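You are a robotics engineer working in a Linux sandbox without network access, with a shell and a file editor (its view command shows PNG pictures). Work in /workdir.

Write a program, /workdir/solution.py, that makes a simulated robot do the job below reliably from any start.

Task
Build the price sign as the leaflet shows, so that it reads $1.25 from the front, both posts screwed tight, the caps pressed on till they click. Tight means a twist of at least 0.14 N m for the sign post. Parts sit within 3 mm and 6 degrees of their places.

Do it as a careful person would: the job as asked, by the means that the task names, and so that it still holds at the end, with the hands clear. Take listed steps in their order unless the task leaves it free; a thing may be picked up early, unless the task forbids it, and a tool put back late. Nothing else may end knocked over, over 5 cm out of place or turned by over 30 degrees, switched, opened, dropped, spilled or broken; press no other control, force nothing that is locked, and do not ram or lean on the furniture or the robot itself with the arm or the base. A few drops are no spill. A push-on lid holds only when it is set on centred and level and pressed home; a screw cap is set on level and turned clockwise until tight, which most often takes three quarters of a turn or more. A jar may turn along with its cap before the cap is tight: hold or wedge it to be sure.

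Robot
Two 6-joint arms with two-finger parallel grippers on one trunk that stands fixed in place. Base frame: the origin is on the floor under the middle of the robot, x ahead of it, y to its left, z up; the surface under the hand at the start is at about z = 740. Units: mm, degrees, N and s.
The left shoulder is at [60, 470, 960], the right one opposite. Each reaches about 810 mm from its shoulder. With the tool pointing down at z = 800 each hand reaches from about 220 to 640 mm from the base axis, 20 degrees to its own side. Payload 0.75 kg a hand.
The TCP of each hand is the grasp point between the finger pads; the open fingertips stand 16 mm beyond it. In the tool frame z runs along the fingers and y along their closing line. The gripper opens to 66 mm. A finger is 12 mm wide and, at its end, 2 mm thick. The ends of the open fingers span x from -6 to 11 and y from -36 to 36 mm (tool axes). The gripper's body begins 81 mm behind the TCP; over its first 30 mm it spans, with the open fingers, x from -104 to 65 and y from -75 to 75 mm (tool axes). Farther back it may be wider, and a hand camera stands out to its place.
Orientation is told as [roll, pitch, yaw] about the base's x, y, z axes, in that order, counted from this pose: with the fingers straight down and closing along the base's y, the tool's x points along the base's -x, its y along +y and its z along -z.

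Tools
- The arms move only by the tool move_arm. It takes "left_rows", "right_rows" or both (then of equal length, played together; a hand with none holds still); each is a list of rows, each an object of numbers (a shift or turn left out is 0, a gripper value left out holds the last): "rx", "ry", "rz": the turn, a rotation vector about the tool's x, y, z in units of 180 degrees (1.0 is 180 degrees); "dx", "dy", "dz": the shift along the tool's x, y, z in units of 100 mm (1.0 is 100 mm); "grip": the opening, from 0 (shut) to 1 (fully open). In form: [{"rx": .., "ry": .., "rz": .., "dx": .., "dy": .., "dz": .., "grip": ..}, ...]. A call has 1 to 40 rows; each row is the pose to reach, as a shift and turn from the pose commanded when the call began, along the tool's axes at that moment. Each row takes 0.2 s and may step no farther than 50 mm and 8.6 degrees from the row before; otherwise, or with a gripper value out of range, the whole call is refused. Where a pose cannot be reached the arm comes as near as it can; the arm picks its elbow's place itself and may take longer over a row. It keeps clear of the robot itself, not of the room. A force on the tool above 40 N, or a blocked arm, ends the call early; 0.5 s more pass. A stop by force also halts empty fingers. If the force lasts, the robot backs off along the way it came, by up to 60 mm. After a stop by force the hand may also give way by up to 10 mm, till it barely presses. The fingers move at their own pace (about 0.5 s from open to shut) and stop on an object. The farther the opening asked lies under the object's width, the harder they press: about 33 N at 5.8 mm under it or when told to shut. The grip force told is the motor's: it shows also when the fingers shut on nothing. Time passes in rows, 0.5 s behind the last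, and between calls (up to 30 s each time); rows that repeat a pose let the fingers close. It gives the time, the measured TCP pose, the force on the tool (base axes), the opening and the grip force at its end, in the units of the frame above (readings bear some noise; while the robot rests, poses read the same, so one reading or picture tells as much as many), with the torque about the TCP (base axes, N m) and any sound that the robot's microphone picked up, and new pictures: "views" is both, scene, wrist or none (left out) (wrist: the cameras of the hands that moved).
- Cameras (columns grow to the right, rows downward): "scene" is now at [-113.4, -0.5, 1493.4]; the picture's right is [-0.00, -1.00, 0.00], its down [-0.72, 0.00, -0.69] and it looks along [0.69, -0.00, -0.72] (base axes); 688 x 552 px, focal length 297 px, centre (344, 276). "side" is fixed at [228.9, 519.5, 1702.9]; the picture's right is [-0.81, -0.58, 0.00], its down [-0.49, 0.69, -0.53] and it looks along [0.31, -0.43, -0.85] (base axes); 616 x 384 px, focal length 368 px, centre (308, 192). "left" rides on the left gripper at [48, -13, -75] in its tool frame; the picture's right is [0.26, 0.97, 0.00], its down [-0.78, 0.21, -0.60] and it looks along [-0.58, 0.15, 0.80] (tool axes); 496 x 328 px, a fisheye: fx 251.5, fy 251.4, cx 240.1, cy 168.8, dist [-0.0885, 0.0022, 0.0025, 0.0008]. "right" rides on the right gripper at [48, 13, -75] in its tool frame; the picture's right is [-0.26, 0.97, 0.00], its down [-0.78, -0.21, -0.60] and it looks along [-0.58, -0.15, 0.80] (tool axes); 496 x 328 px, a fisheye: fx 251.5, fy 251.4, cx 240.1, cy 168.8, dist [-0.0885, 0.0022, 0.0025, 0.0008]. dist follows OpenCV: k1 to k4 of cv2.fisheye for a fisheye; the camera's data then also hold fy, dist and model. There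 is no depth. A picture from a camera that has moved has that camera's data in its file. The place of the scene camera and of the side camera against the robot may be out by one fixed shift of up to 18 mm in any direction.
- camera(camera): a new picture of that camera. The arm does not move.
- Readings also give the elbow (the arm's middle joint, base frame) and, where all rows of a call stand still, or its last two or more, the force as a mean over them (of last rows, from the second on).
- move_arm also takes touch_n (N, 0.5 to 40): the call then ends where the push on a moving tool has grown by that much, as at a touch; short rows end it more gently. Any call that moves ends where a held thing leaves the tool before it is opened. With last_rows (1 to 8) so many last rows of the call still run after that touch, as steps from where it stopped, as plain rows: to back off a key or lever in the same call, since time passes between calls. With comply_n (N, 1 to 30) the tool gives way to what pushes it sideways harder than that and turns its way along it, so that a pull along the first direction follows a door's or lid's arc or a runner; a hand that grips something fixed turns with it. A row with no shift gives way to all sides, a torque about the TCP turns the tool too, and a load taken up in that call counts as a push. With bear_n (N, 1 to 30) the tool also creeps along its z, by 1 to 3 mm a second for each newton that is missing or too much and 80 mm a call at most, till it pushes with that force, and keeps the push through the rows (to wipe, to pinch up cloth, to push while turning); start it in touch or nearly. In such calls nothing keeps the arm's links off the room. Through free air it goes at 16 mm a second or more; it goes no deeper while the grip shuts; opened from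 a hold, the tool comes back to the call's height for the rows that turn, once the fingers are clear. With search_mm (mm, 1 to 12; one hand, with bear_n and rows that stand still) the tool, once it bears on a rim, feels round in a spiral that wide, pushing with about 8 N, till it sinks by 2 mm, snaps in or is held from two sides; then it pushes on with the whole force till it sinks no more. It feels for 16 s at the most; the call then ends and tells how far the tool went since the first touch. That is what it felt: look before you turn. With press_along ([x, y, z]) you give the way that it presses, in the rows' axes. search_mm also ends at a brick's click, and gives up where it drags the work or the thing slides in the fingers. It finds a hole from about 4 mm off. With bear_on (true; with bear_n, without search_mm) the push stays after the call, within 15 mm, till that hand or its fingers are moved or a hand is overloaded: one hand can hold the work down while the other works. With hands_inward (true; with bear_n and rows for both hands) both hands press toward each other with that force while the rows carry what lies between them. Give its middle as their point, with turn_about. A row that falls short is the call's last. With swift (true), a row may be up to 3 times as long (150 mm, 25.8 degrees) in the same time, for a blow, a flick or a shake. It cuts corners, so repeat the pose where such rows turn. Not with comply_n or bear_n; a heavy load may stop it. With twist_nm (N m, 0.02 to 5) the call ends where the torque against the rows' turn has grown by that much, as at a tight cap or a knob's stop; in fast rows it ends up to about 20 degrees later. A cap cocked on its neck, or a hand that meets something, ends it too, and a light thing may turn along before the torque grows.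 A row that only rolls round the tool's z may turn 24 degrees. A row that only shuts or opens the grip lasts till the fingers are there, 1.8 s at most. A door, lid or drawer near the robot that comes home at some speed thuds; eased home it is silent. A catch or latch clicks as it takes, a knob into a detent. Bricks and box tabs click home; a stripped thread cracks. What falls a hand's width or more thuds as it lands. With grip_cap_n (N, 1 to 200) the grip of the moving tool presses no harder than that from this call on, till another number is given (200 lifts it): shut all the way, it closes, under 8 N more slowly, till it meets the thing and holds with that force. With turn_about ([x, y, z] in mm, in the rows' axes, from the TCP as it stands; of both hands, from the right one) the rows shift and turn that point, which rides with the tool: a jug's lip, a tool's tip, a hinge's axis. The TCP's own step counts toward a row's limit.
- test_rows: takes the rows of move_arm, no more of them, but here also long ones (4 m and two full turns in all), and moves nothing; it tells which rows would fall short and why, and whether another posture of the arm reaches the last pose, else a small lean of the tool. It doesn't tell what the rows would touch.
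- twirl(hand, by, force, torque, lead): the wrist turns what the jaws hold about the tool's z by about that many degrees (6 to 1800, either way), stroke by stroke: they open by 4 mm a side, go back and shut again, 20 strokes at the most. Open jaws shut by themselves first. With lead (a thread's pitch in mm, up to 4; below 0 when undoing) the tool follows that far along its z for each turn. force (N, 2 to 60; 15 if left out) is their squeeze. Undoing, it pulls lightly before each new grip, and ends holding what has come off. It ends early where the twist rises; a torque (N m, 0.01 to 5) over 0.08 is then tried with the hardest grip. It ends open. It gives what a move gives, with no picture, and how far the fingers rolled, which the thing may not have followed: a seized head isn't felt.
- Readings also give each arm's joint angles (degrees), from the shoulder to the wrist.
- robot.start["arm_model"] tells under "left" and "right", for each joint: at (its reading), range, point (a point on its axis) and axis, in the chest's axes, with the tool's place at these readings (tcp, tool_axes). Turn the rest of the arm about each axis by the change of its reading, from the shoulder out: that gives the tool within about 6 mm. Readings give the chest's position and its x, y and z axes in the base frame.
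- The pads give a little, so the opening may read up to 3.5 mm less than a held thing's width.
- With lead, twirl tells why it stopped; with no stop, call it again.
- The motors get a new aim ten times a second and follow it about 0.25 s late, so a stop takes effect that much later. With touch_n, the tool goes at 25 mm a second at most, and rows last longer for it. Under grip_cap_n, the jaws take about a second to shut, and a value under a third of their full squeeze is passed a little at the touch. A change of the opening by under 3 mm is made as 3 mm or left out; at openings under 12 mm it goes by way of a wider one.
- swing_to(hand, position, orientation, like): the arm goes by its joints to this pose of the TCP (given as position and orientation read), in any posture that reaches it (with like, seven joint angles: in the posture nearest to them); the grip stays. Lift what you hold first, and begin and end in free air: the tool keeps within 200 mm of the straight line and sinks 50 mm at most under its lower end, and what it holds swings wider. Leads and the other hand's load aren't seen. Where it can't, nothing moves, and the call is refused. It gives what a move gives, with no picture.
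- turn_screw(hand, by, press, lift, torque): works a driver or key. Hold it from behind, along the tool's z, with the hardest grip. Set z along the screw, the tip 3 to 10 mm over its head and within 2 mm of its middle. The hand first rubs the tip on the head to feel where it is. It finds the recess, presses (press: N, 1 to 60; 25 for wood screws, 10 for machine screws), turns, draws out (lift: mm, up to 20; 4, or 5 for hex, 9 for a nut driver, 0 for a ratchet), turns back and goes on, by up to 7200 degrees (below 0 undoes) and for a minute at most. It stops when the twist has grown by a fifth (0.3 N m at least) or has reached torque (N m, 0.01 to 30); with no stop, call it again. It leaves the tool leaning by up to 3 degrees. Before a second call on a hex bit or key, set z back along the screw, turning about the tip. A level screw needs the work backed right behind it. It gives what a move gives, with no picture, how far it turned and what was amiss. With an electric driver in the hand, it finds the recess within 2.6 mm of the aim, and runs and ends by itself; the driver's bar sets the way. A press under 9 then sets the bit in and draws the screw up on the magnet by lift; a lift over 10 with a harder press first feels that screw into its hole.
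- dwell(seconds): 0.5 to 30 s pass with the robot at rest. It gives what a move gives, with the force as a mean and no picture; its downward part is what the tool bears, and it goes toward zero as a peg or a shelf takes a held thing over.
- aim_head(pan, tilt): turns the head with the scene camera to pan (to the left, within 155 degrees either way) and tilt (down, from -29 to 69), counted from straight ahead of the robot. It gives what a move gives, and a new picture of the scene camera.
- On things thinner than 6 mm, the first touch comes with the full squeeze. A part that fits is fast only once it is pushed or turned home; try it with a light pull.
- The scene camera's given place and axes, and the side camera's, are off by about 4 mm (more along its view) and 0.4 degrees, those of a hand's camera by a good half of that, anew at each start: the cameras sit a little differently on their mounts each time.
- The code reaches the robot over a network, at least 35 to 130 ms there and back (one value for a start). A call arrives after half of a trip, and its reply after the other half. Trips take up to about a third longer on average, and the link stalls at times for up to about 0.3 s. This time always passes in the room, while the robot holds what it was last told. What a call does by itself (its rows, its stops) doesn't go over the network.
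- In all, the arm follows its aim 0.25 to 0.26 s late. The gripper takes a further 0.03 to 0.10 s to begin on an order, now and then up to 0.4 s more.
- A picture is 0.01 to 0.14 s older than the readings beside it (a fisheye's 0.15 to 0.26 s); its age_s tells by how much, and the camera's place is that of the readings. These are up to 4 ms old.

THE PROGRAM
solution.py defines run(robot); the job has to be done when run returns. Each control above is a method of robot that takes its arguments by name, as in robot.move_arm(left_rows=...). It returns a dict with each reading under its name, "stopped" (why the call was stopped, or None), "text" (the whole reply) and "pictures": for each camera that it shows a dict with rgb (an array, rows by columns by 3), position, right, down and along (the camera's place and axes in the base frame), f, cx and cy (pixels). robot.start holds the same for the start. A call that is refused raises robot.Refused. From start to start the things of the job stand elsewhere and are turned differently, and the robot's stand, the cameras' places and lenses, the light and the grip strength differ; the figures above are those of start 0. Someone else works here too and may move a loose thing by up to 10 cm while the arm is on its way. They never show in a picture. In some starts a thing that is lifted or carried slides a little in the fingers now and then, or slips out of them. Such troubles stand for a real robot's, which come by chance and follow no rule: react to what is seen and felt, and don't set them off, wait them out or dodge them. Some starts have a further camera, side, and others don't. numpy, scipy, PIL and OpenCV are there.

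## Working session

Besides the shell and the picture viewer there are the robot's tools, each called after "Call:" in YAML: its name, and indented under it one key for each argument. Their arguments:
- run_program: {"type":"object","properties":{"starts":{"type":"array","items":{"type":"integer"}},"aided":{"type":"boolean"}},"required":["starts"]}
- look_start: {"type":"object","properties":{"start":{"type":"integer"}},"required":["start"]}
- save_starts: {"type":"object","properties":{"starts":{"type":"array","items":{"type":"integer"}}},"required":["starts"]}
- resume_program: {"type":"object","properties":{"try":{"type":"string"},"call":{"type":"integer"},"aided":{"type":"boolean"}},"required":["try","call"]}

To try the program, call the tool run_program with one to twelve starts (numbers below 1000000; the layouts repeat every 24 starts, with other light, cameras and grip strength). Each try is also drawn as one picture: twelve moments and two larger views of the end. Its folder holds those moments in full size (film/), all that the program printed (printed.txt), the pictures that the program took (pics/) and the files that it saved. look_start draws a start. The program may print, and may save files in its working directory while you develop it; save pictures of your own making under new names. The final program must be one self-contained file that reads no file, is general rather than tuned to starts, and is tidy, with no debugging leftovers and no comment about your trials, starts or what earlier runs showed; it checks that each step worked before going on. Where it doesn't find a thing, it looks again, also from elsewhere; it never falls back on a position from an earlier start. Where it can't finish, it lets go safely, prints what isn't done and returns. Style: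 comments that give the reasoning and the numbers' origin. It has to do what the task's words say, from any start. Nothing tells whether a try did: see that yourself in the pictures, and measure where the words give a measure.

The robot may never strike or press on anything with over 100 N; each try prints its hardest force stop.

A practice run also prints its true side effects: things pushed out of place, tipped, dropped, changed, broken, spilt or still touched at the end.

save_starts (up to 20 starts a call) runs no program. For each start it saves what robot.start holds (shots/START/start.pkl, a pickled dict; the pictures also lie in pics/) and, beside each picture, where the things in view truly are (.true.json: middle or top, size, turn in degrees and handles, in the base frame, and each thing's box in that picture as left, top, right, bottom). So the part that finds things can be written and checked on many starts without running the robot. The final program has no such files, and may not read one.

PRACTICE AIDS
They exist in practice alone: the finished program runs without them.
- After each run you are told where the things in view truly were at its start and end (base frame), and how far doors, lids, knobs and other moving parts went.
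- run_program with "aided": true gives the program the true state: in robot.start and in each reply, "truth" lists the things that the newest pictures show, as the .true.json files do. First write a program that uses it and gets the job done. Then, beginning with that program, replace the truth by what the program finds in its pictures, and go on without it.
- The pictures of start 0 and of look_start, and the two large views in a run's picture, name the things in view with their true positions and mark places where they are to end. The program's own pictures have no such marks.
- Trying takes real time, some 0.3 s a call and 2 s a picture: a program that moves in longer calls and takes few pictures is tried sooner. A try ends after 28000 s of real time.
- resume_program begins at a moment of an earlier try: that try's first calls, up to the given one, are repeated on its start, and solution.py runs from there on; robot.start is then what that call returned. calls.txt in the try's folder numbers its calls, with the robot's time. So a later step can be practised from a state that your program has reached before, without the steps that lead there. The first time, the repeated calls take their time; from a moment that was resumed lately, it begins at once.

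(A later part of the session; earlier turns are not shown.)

```bash
cd /workdir; cat src/f_belief.py src/g_arm.py
```

```text
# ---------------------------------------------------------------------------
# The belief: one Kalman filter over the arms' errors, the cameras' mounts and all parts' places.
# Every picture corrects them together, so a held part is known well against its target even
# though the arm itself is millimetres and degrees from where it reads.
# ---------------------------------------------------------------------------

def transfer(T):
    """The matrix that turns a small shift and turn of a frame into that of a frame at T in it."""
    R, arm = T[:3, :3].T, np.radians(np.cross(np.eye(3), T[:3, 3]).T)
    return np.block([[R, R @ arm], [np.zeros((3, 3)), R]])


def sigmas(shift, angle):
    return np.r_[np.broadcast_to(shift, 3), np.broadcast_to(angle, 3)]


class Body:
    """A rigid thing whose place counts from its parent: another body, an arm, or the room (None)."""

    def __init__(self, kind, place, parent=None):
        self.kind, self.place, self.parent = kind, place, parent
        self.shape = SHAPES.get(kind)
        self.slots = None
        self.lost = self.checked = False

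    @property
    def pose(self):
        return self.place if self.parent is None else self.parent.pose @ self.place

    @property
    def missing(self):
        return self.lost or isinstance(self.parent, Body) and self.parent.missing

    def slope(self, size):
        """How its pose, in its own axes, changes with the filter's state."""
        J = np.zeros((6, size)) if self.parent is None else transfer(self.place) @ self.parent.slope(size)
        J[:, self.slots] += np.eye(6)
        return J

    def correct(self, step):
        self.place = self.place @ nudge(step)

    def rides_on(self, other):
        return self is other or self.parent is other or isinstance(self.parent, Body) and self.parent.rides_on(other)


class Belief:
    def __init__(self):
        self.frames = []
        self.spread = np.zeros((0, 0))

    def add(self, frame, sigma):
        n = len(self.spread)
        frame.slots = slice(n, n + len(sigma))
        self.spread = np.pad(self.spread, (0, len(sigma)))
        self.spread[frame.slots, frame.slots] = np.diag(np.square(sigma))
        self.frames.append(frame)
        return frame

    def slope(self, body, base=None):
        """How the body's pose against base changes with the state."""
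        J = body.slope(len(self.spread))
        if base is not None:
            J = J - transfer(inverse(base.pose) @ body.pose) @ base.slope(len(self.spread))
        return J

    def doubt(self, body, base=None):
        J = self.slope(body, base)
        return J @ self.spread @ J.T

    def correct(self, step):
        for frame in self.frames:
            frame.correct(step[frame.slots])

    def rewrite(self, slots, rows, sigma):
        """The states in slots become rows @ state, with fresh noise."""
        F = np.eye(len(self.spread))
        F[slots] = rows
        self.spread = F @ self.spread @ F.T
        self.spread[slots, slots] += np.diag(np.square(sigma))

    def loosen(self, body, sigma):
        self.spread[body.slots, body.slots] += np.diag(np.square(sigma))

    def attach(self, body, parent, sigma=np.zeros(6)):
        """Hands the body to another parent where it is."""
        rows = self.slope(body, parent)
        body.place, body.parent = body.pose if parent is None else inverse(parent.pose) @ body.pose, parent
        self.rewrite(body.slots, rows, sigma)

    def put(self, body, parent, place, sigma):
        """Forgets where the body was: it is at place on parent."""
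        body.place, body.parent, body.lost = place, parent, False
        self.rewrite(body.slots, 0.0, sigma)

    def learn(self, rows, error, sigma):
        """A measurement: rows @ state is error, give or take sigma."""
        gain = self.spread @ rows.T @ np.linalg.inv(rows @ self.spread @ rows.T + np.diag(np.square(sigma)))
        self.spread -= gain @ rows @ self.spread
        self.spread = (self.spread + self.spread.T) / 2
        self.correct(gain @ error)

    def fit(self, view, camera, body, hiders, shape=None, needed=0.45):
        """Fits a body's edges to a picture. Gives the share of its outline that was found, or None if too
        little of it is in view; the belief changes only if that share is as large as needed."""
        shape, back = shape or body.shape, inverse(camera.pose)
        place = start = back @ body.pose
        hiders = [(solid, back @ where) for solid, where in hiders]
        outline = Outline(view, shape, place, hiders)
        if len(outline.pixels) < 14:
            return None
        J = self.slope(body, camera)
        # The shapes are good to about 0.1 mm, which no number of pictures improves.
        prior = J @ self.spread @ J.T + np.diag(sigmas(0.1, 0.08) ** 2)
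        wander = np.sqrt(np.sum(outline.slope @ prior * outline.slope, 1))
        reach = int(np.clip(3 * np.percentile(wander, 90) + 2, 4, 60))
        for reach in (reach, min(reach, 10), 4, 3)[0 if reach > 10 else 1:]:
            moved = gap(start, place)
            outline = Outline(view, shape, place, hiders).search(reach)
            if len(outline.pixels) < 10:
                return None
            data = outline.slope, outline.offsets, outline.weights
            first = best_start(*data, -moved, prior, EDGE_NOISE) if reach > 4 else np.zeros(6)
            step, after, _ = settle(*data, -moved, prior, first, (2, 1.4, 1, 0.8, 0.8), EDGE_NOISE)
            place = place @ nudge(step)
        self.fitted, self.outline = place, Outline(view, shape, place, hiders).search(3)
        share, moved = self.outline.found(), gap(start, place)
        firmness = np.linalg.inv(prior)
        self.surprise = np.sqrt(moved @ firmness @ moved)
        if self.surprise > 7:
            return 0.0
        if share >= needed:
            gain = self.spread @ J.T @ firmness
            self.spread -= gain @ (prior - after) @ gain.T
            self.spread = (self.spread + self.spread.T) / 2
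            self.correct(gain @ moved)
        return share


# ---------------------------------------------------------------------------
# The arms: where they truly are, and how to bring them somewhere.
# ---------------------------------------------------------------------------

# How far an arm is off its readings, from fitting pictures in many postures: joint offsets, their
# change with the angle (sine, cosine), the gears' play, the arm's foot, and the tool's seat.
PLAY = np.array([0.04, 0.04, 0.04, 0.22, 0.08, 0.26])
ARM_SIGMAS = np.r_[0.7, 0.7, 0.8, 1.5, 1.4, 1.6, np.full(12, 0.2), PLAY, sigmas(4.5, 0.2), sigmas(0.5, 0.2)]
# A moving joint trails its command by this many degrees (friction).
FRICTION = np.array([0.13, 0.74, 0.40, 0.10, 0.20, 0.16])
# Degrees that each joint gives for a N m, from pulling at a heavy thing.
SOFTNESS = np.array([0.8, 0.25, 0.27, 2.0, 1.3, 6.0])
# The joints' ranges, less a reserve; the elbow and the wrist are kept off their straight postures.
LOWEST = np.array([-150.0, -95.0, 26.0, -168.0, 18.0, -168.0])
HIGHEST = np.array([150.0, 67.0, 168.0, 168.0, 120.0, 168.0])


class Stuck(Exception):
    """A step did not work; the caller looks again and retries."""


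def sag(hand, q):
    """What the command must differ from q to bear the arm's weight; fitted to moves in free air."""
    J = jacobian(hand, q)
    down = -forward(hand, q)[2, :3]
    levers = down @ (J[:3] + np.radians(np.cross(J[3:].T, -110 * UP)).T) * 57.3  # of the hand's middle, mm
    return np.array([0, -0.004, -0.0015, -0.012, -0.007, 0]) * levers + (0, 0.77, 0, 0, 0, 0)


def give(hand, q, force):
    """What the command must differ from q for the tool to push with a force (base axes)."""
    return SOFTNESS * ((force @ forward(hand, q)[:3, :3]) @ jacobian(hand, q)[:3]) * 0.0573


class Arm:
    def __init__(self, hand):
        self.hand = hand
        self.errors = np.zeros(len(ARM_SIGMAS))
        self.q = self.command = self.opening = self.slots = self.camera = None
        self.offset = np.zeros(6)  # what sag() misses, learnt from the last moves
        self.held = None

    def bent(self, q):
        e, a = self.errors, np.radians(q)
        return q + e[:6] + e[6:12] * np.sin(a) + e[12:18] * np.cos(a) + e[18:24]

    def pose_at(self, q):
        foot = pose(SHOULDER[self.hand])
        return (foot @ nudge(self.errors[24:30]) @ inverse(foot) @ forward(self.hand, self.bent(q))
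                @ nudge(self.errors[30:]))

    def refresh(self):
        self.pose = self.pose_at(self.q)

    def slope(self, size):
        J, a = jacobian(self.hand, self.bent(self.q)), np.radians(self.q)
        rows = np.zeros((6, size))
        rows[:, self.slots] = np.c_[J, J * np.sin(a), J * np.cos(a), J,
                                    transfer(shifted(self.pose, -SHOULDER[self.hand])), np.eye(6)]
        return rows

    def correct(self, step):
        self.errors = self.errors + step
        self.refresh()

    def aim(self, T, rounds=2):
        """The joint readings at which the tool is truly at T, or None if that is out of reach."""
        read = T
        for _ in range(rounds):
            q = joints(self.hand, read)
            if q is None:
                return None
            read = read @ inverse(self.pose_at(q)) @ T
        return joints(self.hand, read)

    def solids(self, q=None, opening=None):
        q = self.q if q is None else q
        upper, fore, _ = links(self.hand, q)
        return (hand_solids(self.hand, self.pose_at(q), self.opening if opening is None else opening)
                + [(FOREARM_SOLID, fore), (UPPER_ARM_SOLID, upper)])


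def reserve(q):
    """Degrees left to the nearest joint limit; below 0 if the posture is not to be used."""
    return -1.0 if q is None else float(np.minimum(q - LOWEST, HIGHEST - q).min())


def row_of(start, T):
    return dict(zip(("dx", "dy", "dz", "rx", "ry", "rz"), (gap(start, T) / sigmas(100.0, 180.0)).tolist()))


class Rig:
    """The robot's controls, with the arms' state kept up to date."""

    def __init__(self, robot):
        self.robot, self.belief, self.clicks = robot, Belief(), 0
        self.arms = {hand: Arm(hand) for hand in HANDS}
        self.left, self.right = self.arms.values()
        for arm in self.arms.values():
            self.belief.add(arm, ARM_SIGMAS)
            arm.camera = self.belief.add(Body("camera", MOUNT[arm.hand], arm), sigmas((1.6, 1.3, 2.8), 0.25))
        self.read(robot.start)

    def other(self, arm):
        return self.arms[OTHER[arm.hand]]

    def read(self, reply):
        self.reply = reply
        self.clicks += "click" in reply.get("text", "")
        for arm in self.arms.values():
            q = joints(arm.hand, read_pose(reply, arm.hand))
            told = np.delete(reply[arm.hand + "_joint angles"], 2)
            if q is None or np.abs(q - told).max() > 3:
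                q = told
            if arm.q is not None:
                # A joint that has moved may have crossed its play.
                kept = np.exp(-np.maximum(np.abs(q - arm.q) - 0.1, 0) / 1.0)
                slots = slice(arm.slots.start + 18, arm.slots.start + 24)
                self.belief.rewrite(slots, np.eye(len(self.belief.spread))[slots] * kept[:, None],
                                    PLAY * np.sqrt(1 - kept ** 2))
                arm.errors[18:24] *= kept
            arm.q, arm.opening = q, reply[arm.hand + "_grip_width"]
            arm.refresh()
        return reply

    def call(self, name, **arguments):
        return self.read(getattr(self.robot, name)(**arguments))

    def swing(self, arm, q):
        """A move by the joints through free air; after it the commanded pose is known."""
        arm.command = T = forward(arm.hand, q + sag(arm.hand, q))
        self.call("swing_to", hand=arm.hand, position=T[:3, 3].tolist(), like=np.insert(q, 2, 0).tolist(),
                  orientation=Rotation.from_matrix(T[:3, :3] @ DOWN).as_euler("xyz", degrees=True).tolist())

    def play(self, arm, commands, opening=None, **options):
        """Sends commanded poses as rows. Gives why the call stopped, or None."""
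        for first in range(0, len(commands), 40):
            part = commands[first:first + 40]
            rows = [row_of(arm.command, T) for T in part]
            if opening is not None:
                rows[0]["grip"] = float(np.clip(opening / FULL_OPENING, 0, 1))
            reply = self.call("move_arm", **{arm.hand + "_rows": rows}, **options)
            arm.command = read_pose(reply, arm.hand) if reply["stopped"] else part[-1]
            if reply["stopped"]:
                return reply["stopped"]
        return None

    def follow(self, arm, path, speed, opening=None, push=None, **options):
        """Goes along joint postures at about speed mm/s, easing in and out. The command leads each joint
        by its sag and by its friction in the direction it moves, so that the arm arrives where asked.
        push is a force that the tool is to exert on the way."""
        hand, path = arm.hand, np.array([arm.q, *path])
        poses = [forward(hand, q) for q in path]
        steps = np.array([gap(A, B) for A, B in zip(poses, poses[1:])])
        # In rows of 0.2 s; a degree counts as 5 mm, which keeps the turns within the rows' limit.
        rows = np.r_[0, np.cumsum(np.maximum(length(steps[:, :3]), 5 * length(steps[:, 3:])) + 1e-6)] / (0.2 * speed)
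        count = int(np.ceil(rows[-1] + min(rows[-1], 2.0)))
        ease = np.minimum(np.arange(count) + 1, np.arange(count, 0, -1)).clip(max=3)
        way = np.array([np.interp(np.cumsum(ease) / ease.sum() * rows[-1], rows, column) for column in path.T]).T
        commanded = joints(hand, arm.command)
        lead = np.zeros(6) if commanded is None else commanded - arm.q - sag(hand, arm.q) - arm.offset
        lead, turned, commands, moving = np.clip(lead, -FRICTION, FRICTION), arm.q.copy(), [], np.zeros(6, bool)
        for q in way:
            moves = np.abs(q - turned) > 0.05
            lead, turned = np.where(moves, np.sign(q - turned) * FRICTION, lead), np.where(moves, q, turned)
            moving |= moves
            strain = 0.0 if push is None else give(hand, q, push)
            commands.append(forward(hand, q + sag(hand, q) + arm.offset + lead + strain))
        stopped = self.play(arm, in_steps(arm.command, commands), opening, **options)
        miss = path[-1] - arm.q
        if not stopped and not options and push is None and np.abs(miss).max() < 2.0:
            # Half of a miss is the scatter of single moves, so only half is learnt.
            arm.offset = np.clip(arm.offset + 0.5 * miss * moving, -2.5, 2.5)
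        return stopped

    def line(self, arm, goal, start=None, step=12.0):
        """Postures along the straight way to a true tool pose, or None if one is out of reach."""
        start = arm.pose if start is None else start
        way = gap(start, goal)
        count = int(max(length(way[:3]), 3 * length(way[3:])) / step) + 1
        path = [arm.aim(between(start, goal, (i + 1) / count)) for i in range(count)]
        return None if any(reserve(q) < -6 or q is None for q in path) else path

    def slide(self, arm, goal, speed=60.0, opening=None, **options):
        path = self.line(arm, goal)
        if path is None:
            raise Stuck("a straight move is out of reach")
        return self.follow(arm, path, speed, opening, **options)

    def relax(self, arm):
        """Takes the strain off the arm, so that it does not spring when it lets go."""
        self.play(arm, in_steps(arm.command, [forward(arm.hand, arm.q + sag(arm.hand, arm.q) + arm.offset)]))

    def grip(self, arm, opening, **options):
        return self.play(arm, [arm.command] * 2, opening, **options)


def in_steps(start, commands):
    """The same commands, with rows put in between where a step would be too long for one."""
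    rows = []
    for T in commands:
        way = gap(start, T)
        count = int(max(length(way[:3]) / 48, length(way[3:]) / 8.3)) + 1
        rows += [between(start, T, (i + 1) / count) for i in range(count)]
        start = T
    return rows
```

```bash
cd /workdir; cat src/h_room.py src/i_finding.py
```

```text
# ---------------------------------------------------------------------------
# The room: what is in the way, free paths, and looking.
# ---------------------------------------------------------------------------

# The robot's own deck, the wall on the left, and the leaflets that lean back behind the kit.
FIXTURES = [(Shape().block((-400, 185), (-700, 700), (600, 835), 60), pose()),
            (Shape().block((-400, 1100), (725, 800), (600, 1600), 200), pose()),
            (Shape().solid([(x, y, z) for x, z in ((748, TABLE), (1000, TABLE), (880, 1015), (1000, 1015))
                            for y in (-280, 400)], 60), pose())]
NEIGHBOUR_KIT = Shape().block((270, 1000), (-330, 330), (0, 150), 60)  # in the tile rack's frame
POST_SURROUND = Shape().pillar(0, 0, 40, 0, POST_TOP + 10)
REST = {hand: joints(hand, pose((265, -ROLL_SIGN[hand] * 430, 1040), tool_axes())) for hand in HANDS}


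class Room(Rig):
    def __init__(self, robot):
        super().__init__(robot)
        self.bodies = []

    def add(self, kind, place, sigma, parent=None):
        self.bodies.append(self.belief.add(Body(kind, place, parent), sigma))
        return self.bodies[-1]

    def all(self, *kinds):
        return [body for body in self.bodies if body.kind in kinds]

    def obstacles(self, arm, skip=(), wary=False, other_arm=True):
        """What the arm must not touch. Wary, it gives the standing posts, which tip easily, a wide berth."""
        found = FIXTURES + [(NEIGHBOUR_KIT, rack.pose) for rack in self.all("rack")]
        for body in self.bodies:
            if body not in skip and not body.rides_on(arm) and (other_arm or not body.rides_on(self.other(arm))):
                loose_post = wary and body.kind == "post" and body.parent is None
                found.append((POST_SURROUND if loose_post else body.shape, body.pose))
        return found + self.other(arm).solids() if other_arm else found

    def room(self, arm, q, obstacles, far, opening=None, load=True):
        """The clearance of the arm, and of what it holds, in a posture."""
        solids = arm.solids(q, opening)
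        if load and arm.held is not None:
            solids.append((arm.held.shape, arm.pose_at(q) @ arm.held.place))
        return clearance(solids, obstacles, min(far, above_table(solids)))

    def free(self, arm, path, obstacles, margin, ends):
        """Whether a path of postures keeps the margin; over its ends it may be as tight as they are."""
        tools = [forward(arm.hand, q) for q in path]
        travel = np.cumsum([length((B - A)[:2, 3]) + 2 * length(gap(A, B)[3:]) for A, B in zip(tools[:1] + tools, tools)])
        needed = np.minimum(margin, np.minimum(ends[0] + 0.1 * travel, ends[1] + 0.1 * (travel[-1] - travel)) - 2)
        order = sorted(range(len(path)), key=lambda i: i % 4)
        return all(self.room(arm, path[i], obstacles, margin) >= needed[i] for i in order)

    def route(self, arm, goal, wary):
        """Postures from here to the goal, by way of postures that lift the hand as little as will do."""
        obstacles, margin = self.obstacles(arm, wary=wary), 35 if wary else 14
        ends = [self.room(arm, q, obstacles, margin) for q in (arm.q, goal)]
        if wary and min(ends) < 0:
            obstacles = self.obstacles(arm)
            ends = [self.room(arm, q, obstacles, margin) for q in (arm.q, goal)]
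        lifts = (0, 40, 80, 130, 190, 260)
        starts, goals = ({lift: raised(arm.hand, q, lift) for lift in lifts} for q in (arm.q, goal))
        for first, second in sorted(itertools.product(lifts, lifts), key=sum):
            if starts[first] is not None and goals[second] is not None:
                path = joint_line(arm.hand, [arm.q, starts[first], goals[second], goal])
                if self.free(arm, path, obstacles, margin, ends):
                    return path[1:]
        return None

    def travel(self, arm, goal, opening=None, onward=0.0):
        """Goes to a posture or a true tool pose by a free path. The other arm gives way, also for
        the stretch that the tool is to go onward from there."""
        q = arm.aim(goal) if np.ndim(goal) == 2 else goal
        if reserve(q) < -6 or q is None:
            raise Stuck("a pose is out of the %s arm's reach" % arm.hand)
        self.make_room(arm, [q, joints(arm.hand, forward(arm.hand, q) @ pose((0, 0, onward)))])
        path = self.route(arm, q, True)
        if path is None:
            self.withdraw(self.other(arm))
            path = self.route(arm, q, True) or self.route(arm, q, False)
        if path is None:
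            raise Stuck("no free path for the %s arm" % arm.hand)
        stopped = self.follow(arm, path, 150 if arm.held else 200, opening)
        if stopped:
            raise Stuck("the %s arm was stopped: %s" % (arm.hand, stopped))

    def make_room(self, arm, postures):
        other = self.other(arm)
        if any(clearance(arm.solids(q, FULL_OPENING), other.solids(), 40) < 40 for q in postures if q is not None):
            self.withdraw(other)

    def withdraw(self, arm):
        if np.abs(arm.q - REST[arm.hand]).max() < 5:
            return
        path = self.route(arm, REST[arm.hand], True) or self.route(arm, REST[arm.hand], False)
        if path is None or self.follow(arm, path, 200):
            raise Stuck("the %s arm could not withdraw" % arm.hand)

    def picture(self, arm):
        view = View(self.robot.camera(camera=arm.hand)["pictures"][arm.hand])
        mask_fingers(view, arm.camera.place, arm.opening)
        return view

    def hiders(self, camera, body):
        found = [(other.shape, other.pose) for other in self.bodies if other is not body and not other.missing]
        for arm in self.arms.values():
            if arm is not camera.parent:
                found += [solid for solid in arm.solids() if solid[0] is not LENS_SOLID]
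        return found + FIXTURES[:1]

    def look(self, *arms):
        """Takes a picture with each of these hands and fits all that they show.
        Gives for each body in view the best share of its outline that was found."""
        self.call("dwell", seconds=0.5)
        shares = {}
        for arm, view in [(arm, self.picture(arm)) for arm in arms]:
            for body, share in self.study(view, arm.camera).items():
                shares[body] = max(share, shares.get(body, 0.0))
        return shares

    def study(self, view, camera, far=480):
        back, shares = inverse(camera.pose), {}
        near = [body for body in self.bodies if not body.missing and length((back @ body.pose)[:3, 3]) < far]
        # Large, plain things first: once they have placed the camera, small ones are not mistaken.
        for body in sorted(near, key=lambda body: FITTING_ORDER.index(body.kind)):
            share = self.belief.fit(view, camera, body, self.hiders(camera, body))
            if share is not None:
                shares[body] = share
        return shares

    def calibrate_camera(self, arm):
        """The open fingers show how the camera sits on the hand."""
        view = View(self.robot.camera(camera=arm.hand)["pictures"][arm.hand])
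        fingers = Shape()
        fingers.edges = np.vstack([FINGER_OUTLINE[side].edges + np.eye(14)[1] * side * arm.opening / 2
                                   for side in (-1, 1)])
        hand = self.belief.add(Body("fingers", pose(), arm), np.zeros(6))
        self.belief.fit(view, arm.camera, hand, [], fingers)


FITTING_ORDER = ["base", "rack", "stand", "header card", "tile rail", "grooved rail", "foot card", "tile",
                 "point tile", "cap", "post"]


def above_table(solids):
    return min(np.min(shape.skin @ T[2, :3]) + T[2, 3] for shape, T in solids) - TABLE


def raised(hand, q, by):
    """The posture with the tool so much higher, and drawn in as far as the arm's reach requires."""
    T = forward(hand, q)
    inward = unit((SHOULDER[hand] - T[:3, 3] + T[:3, 2] * WRIST_TO_TCP) * (1, 1, 0))
    for share in (0, 0.25, 0.5, 1):
        lifted = joints(hand, shifted(T, by * (UP + share * inward))) if by else q
        if lifted is not None and reserve(lifted) >= min(0, reserve(q)) and np.abs(lifted - q).max() < 100:
            return lifted
    return None


def joint_line(hand, corners):
    path = [corners[0]]
    for a, b in zip(corners, corners[1:]):
        span = np.abs(b - a) @ (9, 9, 7, 2.5, 3.5, 1.8)  # about how many mm the hand's far points move
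        if span > 1e-6:
            path += list(np.linspace(a, b, int(span / 22) + 2)[1:])
    return path if len(path) > 1 else path * 2


# ---------------------------------------------------------------------------
# Finding things: colours say where a thing may be, its edges whether it is there.
# ---------------------------------------------------------------------------

# The table between the robot's deck, the leaflets, the neighbouring kit and the wall.
TABLE_GRID = np.array(list(itertools.product(np.arange(205, 745, 4.0), np.arange(-480, 700, 4.0), [TABLE])))


def likeness(view, camera):
    """For each stuff a picture that tells from 0 to 1 how much a pixel looks like it.
    Colours count against the table's, which takes out the light's strength and cast."""
    pixels = view.project(carry(inverse(camera.pose), TABLE_GRID[::23]))
    u, v = np.round(pixels[view.sees(pixels)]).astype(int).T
    smooth = cv2.GaussianBlur(view.rgb, (0, 0), 0.8) + 8
    table = smooth[v, u][smooth[v, u, 0] > 1.1 * smooth[v, u, 2]]  # wood is the only large thing redder than blue
    r, g, b = np.log(smooth / (np.median(table, 0) if len(table) else 128)).transpose(2, 0, 1)
    # Chrome mirrors the table, and shows only as streaks against its surroundings.
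    around = cv2.medianBlur(smooth.clip(0, 255).astype(np.uint8), 17 if view.dist is None else 35)
    streaks = cv2.dilate(length(np.log(smooth / np.maximum(around, 8))), np.ones((3, 3), np.uint8))
    blue, red, yellow = ramp(b - r, 0.65, 0.95), ramp(r - g, 0.25, 0.55), ramp(g - b, 0.3, 0.6)
    grey = np.maximum(ramp(b - r, 0.1, 0.25) * ramp(-r, 0.1, 0.3), ramp(-g, 0.55, 0.85))
    return {BLUE: blue, RED: red, YELLOW: yellow, WHITE: ramp(b, 0.2, 0.4) * (1 - blue),
            DARK: grey * (1 - blue) * (1 - red), CHROME: ramp(streaks, 0.05, 0.25) * (1 - red)}


def covered(view, camera, small, large):
    """The pixels on which these solids are seen, with a margin."""
    mask, back = np.zeros((view.height, view.width), np.uint8), inverse(camera.pose)
    for shape, place in small:
        points = carry(back @ place, shape.skin)
        points = points[unit(points)[:, 2] > 0.3]
        if len(points):
            cv2.fillConvexPoly(mask, cv2.convexHull(np.round(view.project(points)).astype(np.int32)), 1)
    rows, columns = np.mgrid[0:view.height:4, 0:view.width:4]
    far = view.rays(np.c_[columns.ravel(), rows.ravel()] + 1.5) * 2000
    for shape, place in large:
        there = inverse(back @ place)
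        hidden = shape.hides(there[:3, 3], carry(there, far), 0).reshape(rows.shape)
        mask |= np.kron(hidden, np.ones((4, 4), np.uint8))[:view.height, :view.width]
    return cv2.dilate(mask, np.ones((5, 5), np.uint8)) > 0


def sightings(view, camera, like, hidden, points, rests, grid, most):
    """The few (score, pose) at which a thing's points fall best on its colour. rests are the ways in which
    it may lie at the origin, grid the places to try."""
    back = inverse(camera.pose)
    image = np.where(hidden | ~view.usable, 0.3, like).astype(np.float32)
    image = cv2.GaussianBlur(image, (0, 0), 0.8)
    wide = cv2.dilate(image, np.ones((7, 7), np.uint8))

    def values(image, P):
        P = carry(back, P)
        return np.where(P[..., 2] > 20, view.sample(image, view.project(P)), 0.3)

    found = []
    for rest in rests:
        turned = carry(rest, points)
        places = grid[np.concatenate([values(wide, part[:, None] + turned[:6]).mean(1) > 0.5
                                      for part in np.array_split(grid, 4)])][:8000]
        scores = values(image, places[:, None] + turned).mean(1) if len(places) else np.zeros(0)
        for _ in range(most):
            if scores.max(initial=0) > 0.42:
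                best = places[scores.argmax()]
                found.append((scores.max(), shifted(rest, best)))
                scores[length(places - best) < 25] = 0
    kept = []
    for score, place in sorted(found, key=lambda item: -item[0]):
        if len(kept) < most and all(length(carry(place, points) - carry(other, points)).mean() > 12 for _, other in kept):
            kept.append((score, place))
    return kept


def scattered(points):
    return np.random.default_rng(0).permutation(points)[:90]


def turns(angles, rest=pose()):
    return [pose(R=rot_z(angle)) @ rest for angle in angles]


# For each kind: its stuff, points that show this stuff, and how it may stand on the table.
# The rack and the stand, which face the robot, are known by the tiles and the red card in them.
STAND_PLACES = {"header card": (0.0, 22.0, 4.5), "foot card": (0.0, -22.0, 4.5)}
LOOKS = {
    "rack": (YELLOW, scattered([np.add(place, (x * wide, -3, z)) for place, wide in RACK_PLACES.items()
                                for x in (-0.42, 0.42) for z in range(18, 72, 9)]), turns(range(-130, -49, 4))),
    "stand": (RED, scattered([np.add(STAND_PLACES["header card"], (x, -2, z)) for x in range(-88, 89, 11)
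                              for z in (np.where(abs(x) > 70, 16, 77 - 14 * (x / 95) ** 2), 76 - 14 * (x / 95) ** 2)]),
              turns(range(-130, -49, 8))),
    "base": (BLUE, scattered(SHAPES["base"].skin * 0.96), turns(range(0, 180, 4))),
    "tile rail": (DARK, scattered(SHAPES["tile rail"].skin * (1, 0.8, 0.9)), turns(range(0, 180, 3))),
    "grooved rail": (DARK, scattered(SHAPES["grooved rail"].skin * (1, 0.8, 0.9)), turns(range(0, 180, 3))),
    "cap": (RED, scattered(SHAPES["cap"].skin * 0.8), turns([0])),
    "post": (CHROME, scattered(SHAPES["post"].skin * (0.7, 0.7, 1)), turns([0])),
}

LOOSE = ("base", "tile rail", "grooved rail", "cap", "post")

# Slots that tell the base's front from its back, and the tile rail from the grooved one: points in the
# slots, and the steps from there to points that are plain on either.
MARKS = {"base": ([(x, FOOT_SLOT_Y, BASE_TOP - 1) for x in range(-14, 15, 4)], [(0, -2 * FOOT_SLOT_Y, 0)]),
         "tile rail": ([(x, 0, 19) for x in (-86, -80, -74, -4, 4, 74, 80, 86)], [(0, -7.5, 1), (0, 7.5, 1)])}


def in_sight(view, camera, points, hiders):
    """The pixels of points in the room, and which of them the picture shows."""
    P = carry(inverse(camera.pose), points)
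    pixels = view.project(P)
    seen = (P[:, 2] > 5) & view.sees(pixels)
    for shape, place in hiders:
        back = inverse(place)
        seen[seen] = ~shape.hides(carry(back, camera.pose[:3, 3]), carry(back, points[seen]), 0.5)
    return pixels, seen


def slot_contrast(view, camera, body, hiders):
    """How much darker, as a logarithm, a base's or rail's marks are than plain; None if they are hidden."""
    points, steps = MARKS["base" if body.kind == "base" else "tile rail"]
    points = np.add(points, (0, 0, 2 * (body.kind == "grooved rail")))
    levels, seen = [], True
    for step in [(0, 0, 0)] + steps:
        pixels, shown = in_sight(view, camera, carry(body.pose, points + step), hiders)
        levels.append(np.log(view.sample(view.rgb, pixels[None])[0].mean(1) + 8))
        seen = seen & shown
    return float(np.mean((np.mean(levels[1:], 0) - levels[0])[seen])) if np.sum(seen) >= 4 else None


class Finding(Room):
    def __init__(self, robot):
        super().__init__(robot)
        self.head = None
        self.trials = []

    def overview(self):
        view = View(self.robot.camera(camera="scene")["pictures"]["scene"])
        if self.head is None:
            self.head = self.belief.add(Body("camera", view.given), sigmas(9.0, 0.4))
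        return view

    def stand(self, body, place, shift, angle):
        """The body lies on the table at place, give or take so many mm and degrees."""
        upright = place[2, 2] > 0.9
        self.belief.put(body, None, place, np.zeros(6))
        tilt = 0.05 if upright else 2.0
        sigma = sigmas((shift, shift, 0.1 if upright else 1.0), (tilt, tilt, 0 if upright and body.kind in ROUND else angle))
        axes = np.kron(np.eye(2), place[:3, :3])
        self.belief.spread[body.slots, body.slots] = axes.T @ np.diag(sigma ** 2) @ axes

    def search(self, body, view, camera, near=None):
        """Looks for a lost body in one picture, all over the table or within 140 mm of a point."""
        stuff, points, rests = LOOKS[body.kind]
        if view.likeness is None:
            view.likeness = likeness(view, camera)
        known = [other for other in self.bodies if not other.missing]
        small = [(other.shape, other.pose) for other in known if stuff == CHROME or stuff in MISTAKEN[other.kind]]
        small += [solid for arm in self.arms.values() if arm is not camera.parent for solid in arm.solids()]
        large = FIXTURES + [(NEIGHBOUR_KIT, other.pose) for other in known if other.kind == "rack"]
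        grid = TABLE_GRID if near is None else TABLE_GRID[length(TABLE_GRID[:, :2] - near[:2]) < 140]
        found = sightings(view, camera, view.likeness[stuff], covered(view, camera, small, large), points, rests, grid, 5)
        hiders, old, trials = self.hiders(camera, body), (body.parent, body.place), []
        for score, place in found:
            self.stand(body, place, 5.0, 10.0 if body.kind == "stand" else 3.0)
            share = self.belief.fit(view, camera, body, hiders, needed=np.inf)
            if share:
                body.place = camera.pose @ self.belief.fitted
            elif share is None and body.kind == "cap":
                share = score  # too small in this picture for its edges to tell
            self.trials.append((body.kind, round(float(score), 2), share and round(share, 2), body.place[:2, 3].round()))
            if share and share > (0.76 if stuff == CHROME else 0.5) and self.suits(body, view, camera, hiders):
                trials.append((share + score, body.place))
        merit, place = max(trials, key=lambda trial: trial[0], default=(0, None))
        if merit < 1.1:
            self.belief.put(body, *old, sigmas(3.0, 3.0))
            body.lost = True
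            return False
        self.stand(body, standing(*place[:2, 3], yaw_of(place)), 12.0 if body.kind == "cap" else 5.0, 2.5)
        self.belief.fit(view, camera, body, hiders)
        body.checked = False
        return True

    def suits(self, body, view, camera, hiders):
        """Whether a find is the right rail and stands in no other thing; a base is turned to have its slot in front."""
        others = [(other.shape, other.pose) for other in self.bodies if not other.missing and not other.rides_on(body)]
        if clearance([(body.shape, body.pose)], others, 1) < -4:
            return False
        if body.kind != "base" and not body.kind.endswith("rail"):
            return True
        contrast = slot_contrast(view, camera, body, hiders)
        if contrast is None:
            return False
        if body.kind == "base":
            body.place = body.place @ pose(R=rot_z(180 * (contrast < 0)))
            return abs(contrast) > 0.15
        # The tile rail's slots are darker by 0.7 and more; the grooved rail is plain there to within 0.1.
        return (contrast > 0.35) == (body.kind == "tile rail")

    def review(self, views):
        """Fits all that the pictures (view, camera) show, and looks in them for what is lost or has been moved.
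        Gives for each body in view the best share of its outline that was found."""
        shares = {}
        for view, camera in views:
            for body, share in self.study(view, camera).items():
                shares[body] = max(share, shares.get(body, 0.0))
        for body in self.bodies:
            body.checked |= shares.get(body, 0.0) > 0.55
            if body.kind in LOOSE and body.parent is None and shares.get(body, 1.0) < (0.25 if body.checked else 0.4):
                body.lost = True
        for body in sorted(self.bodies, key=lambda body: list(LOOKS).index(body.kind) if body.kind in LOOKS else 99):
            if body.lost and body.kind in LOOKS:
                any(self.search(body, view, camera) for view, camera in views)
        return shares


# The stuffs for which each kind could be taken.
MISTAKEN = {"base": (DARK,), "rack": (DARK,), "stand": (DARK,), "tile rail": (DARK,), "grooved rail": (DARK,),
            "tile": (YELLOW, DARK), "point tile": (YELLOW, DARK), "cap": (RED,), "header card": (RED, WHITE, DARK),
            "foot card": (WHITE, DARK), "post": ()}
```

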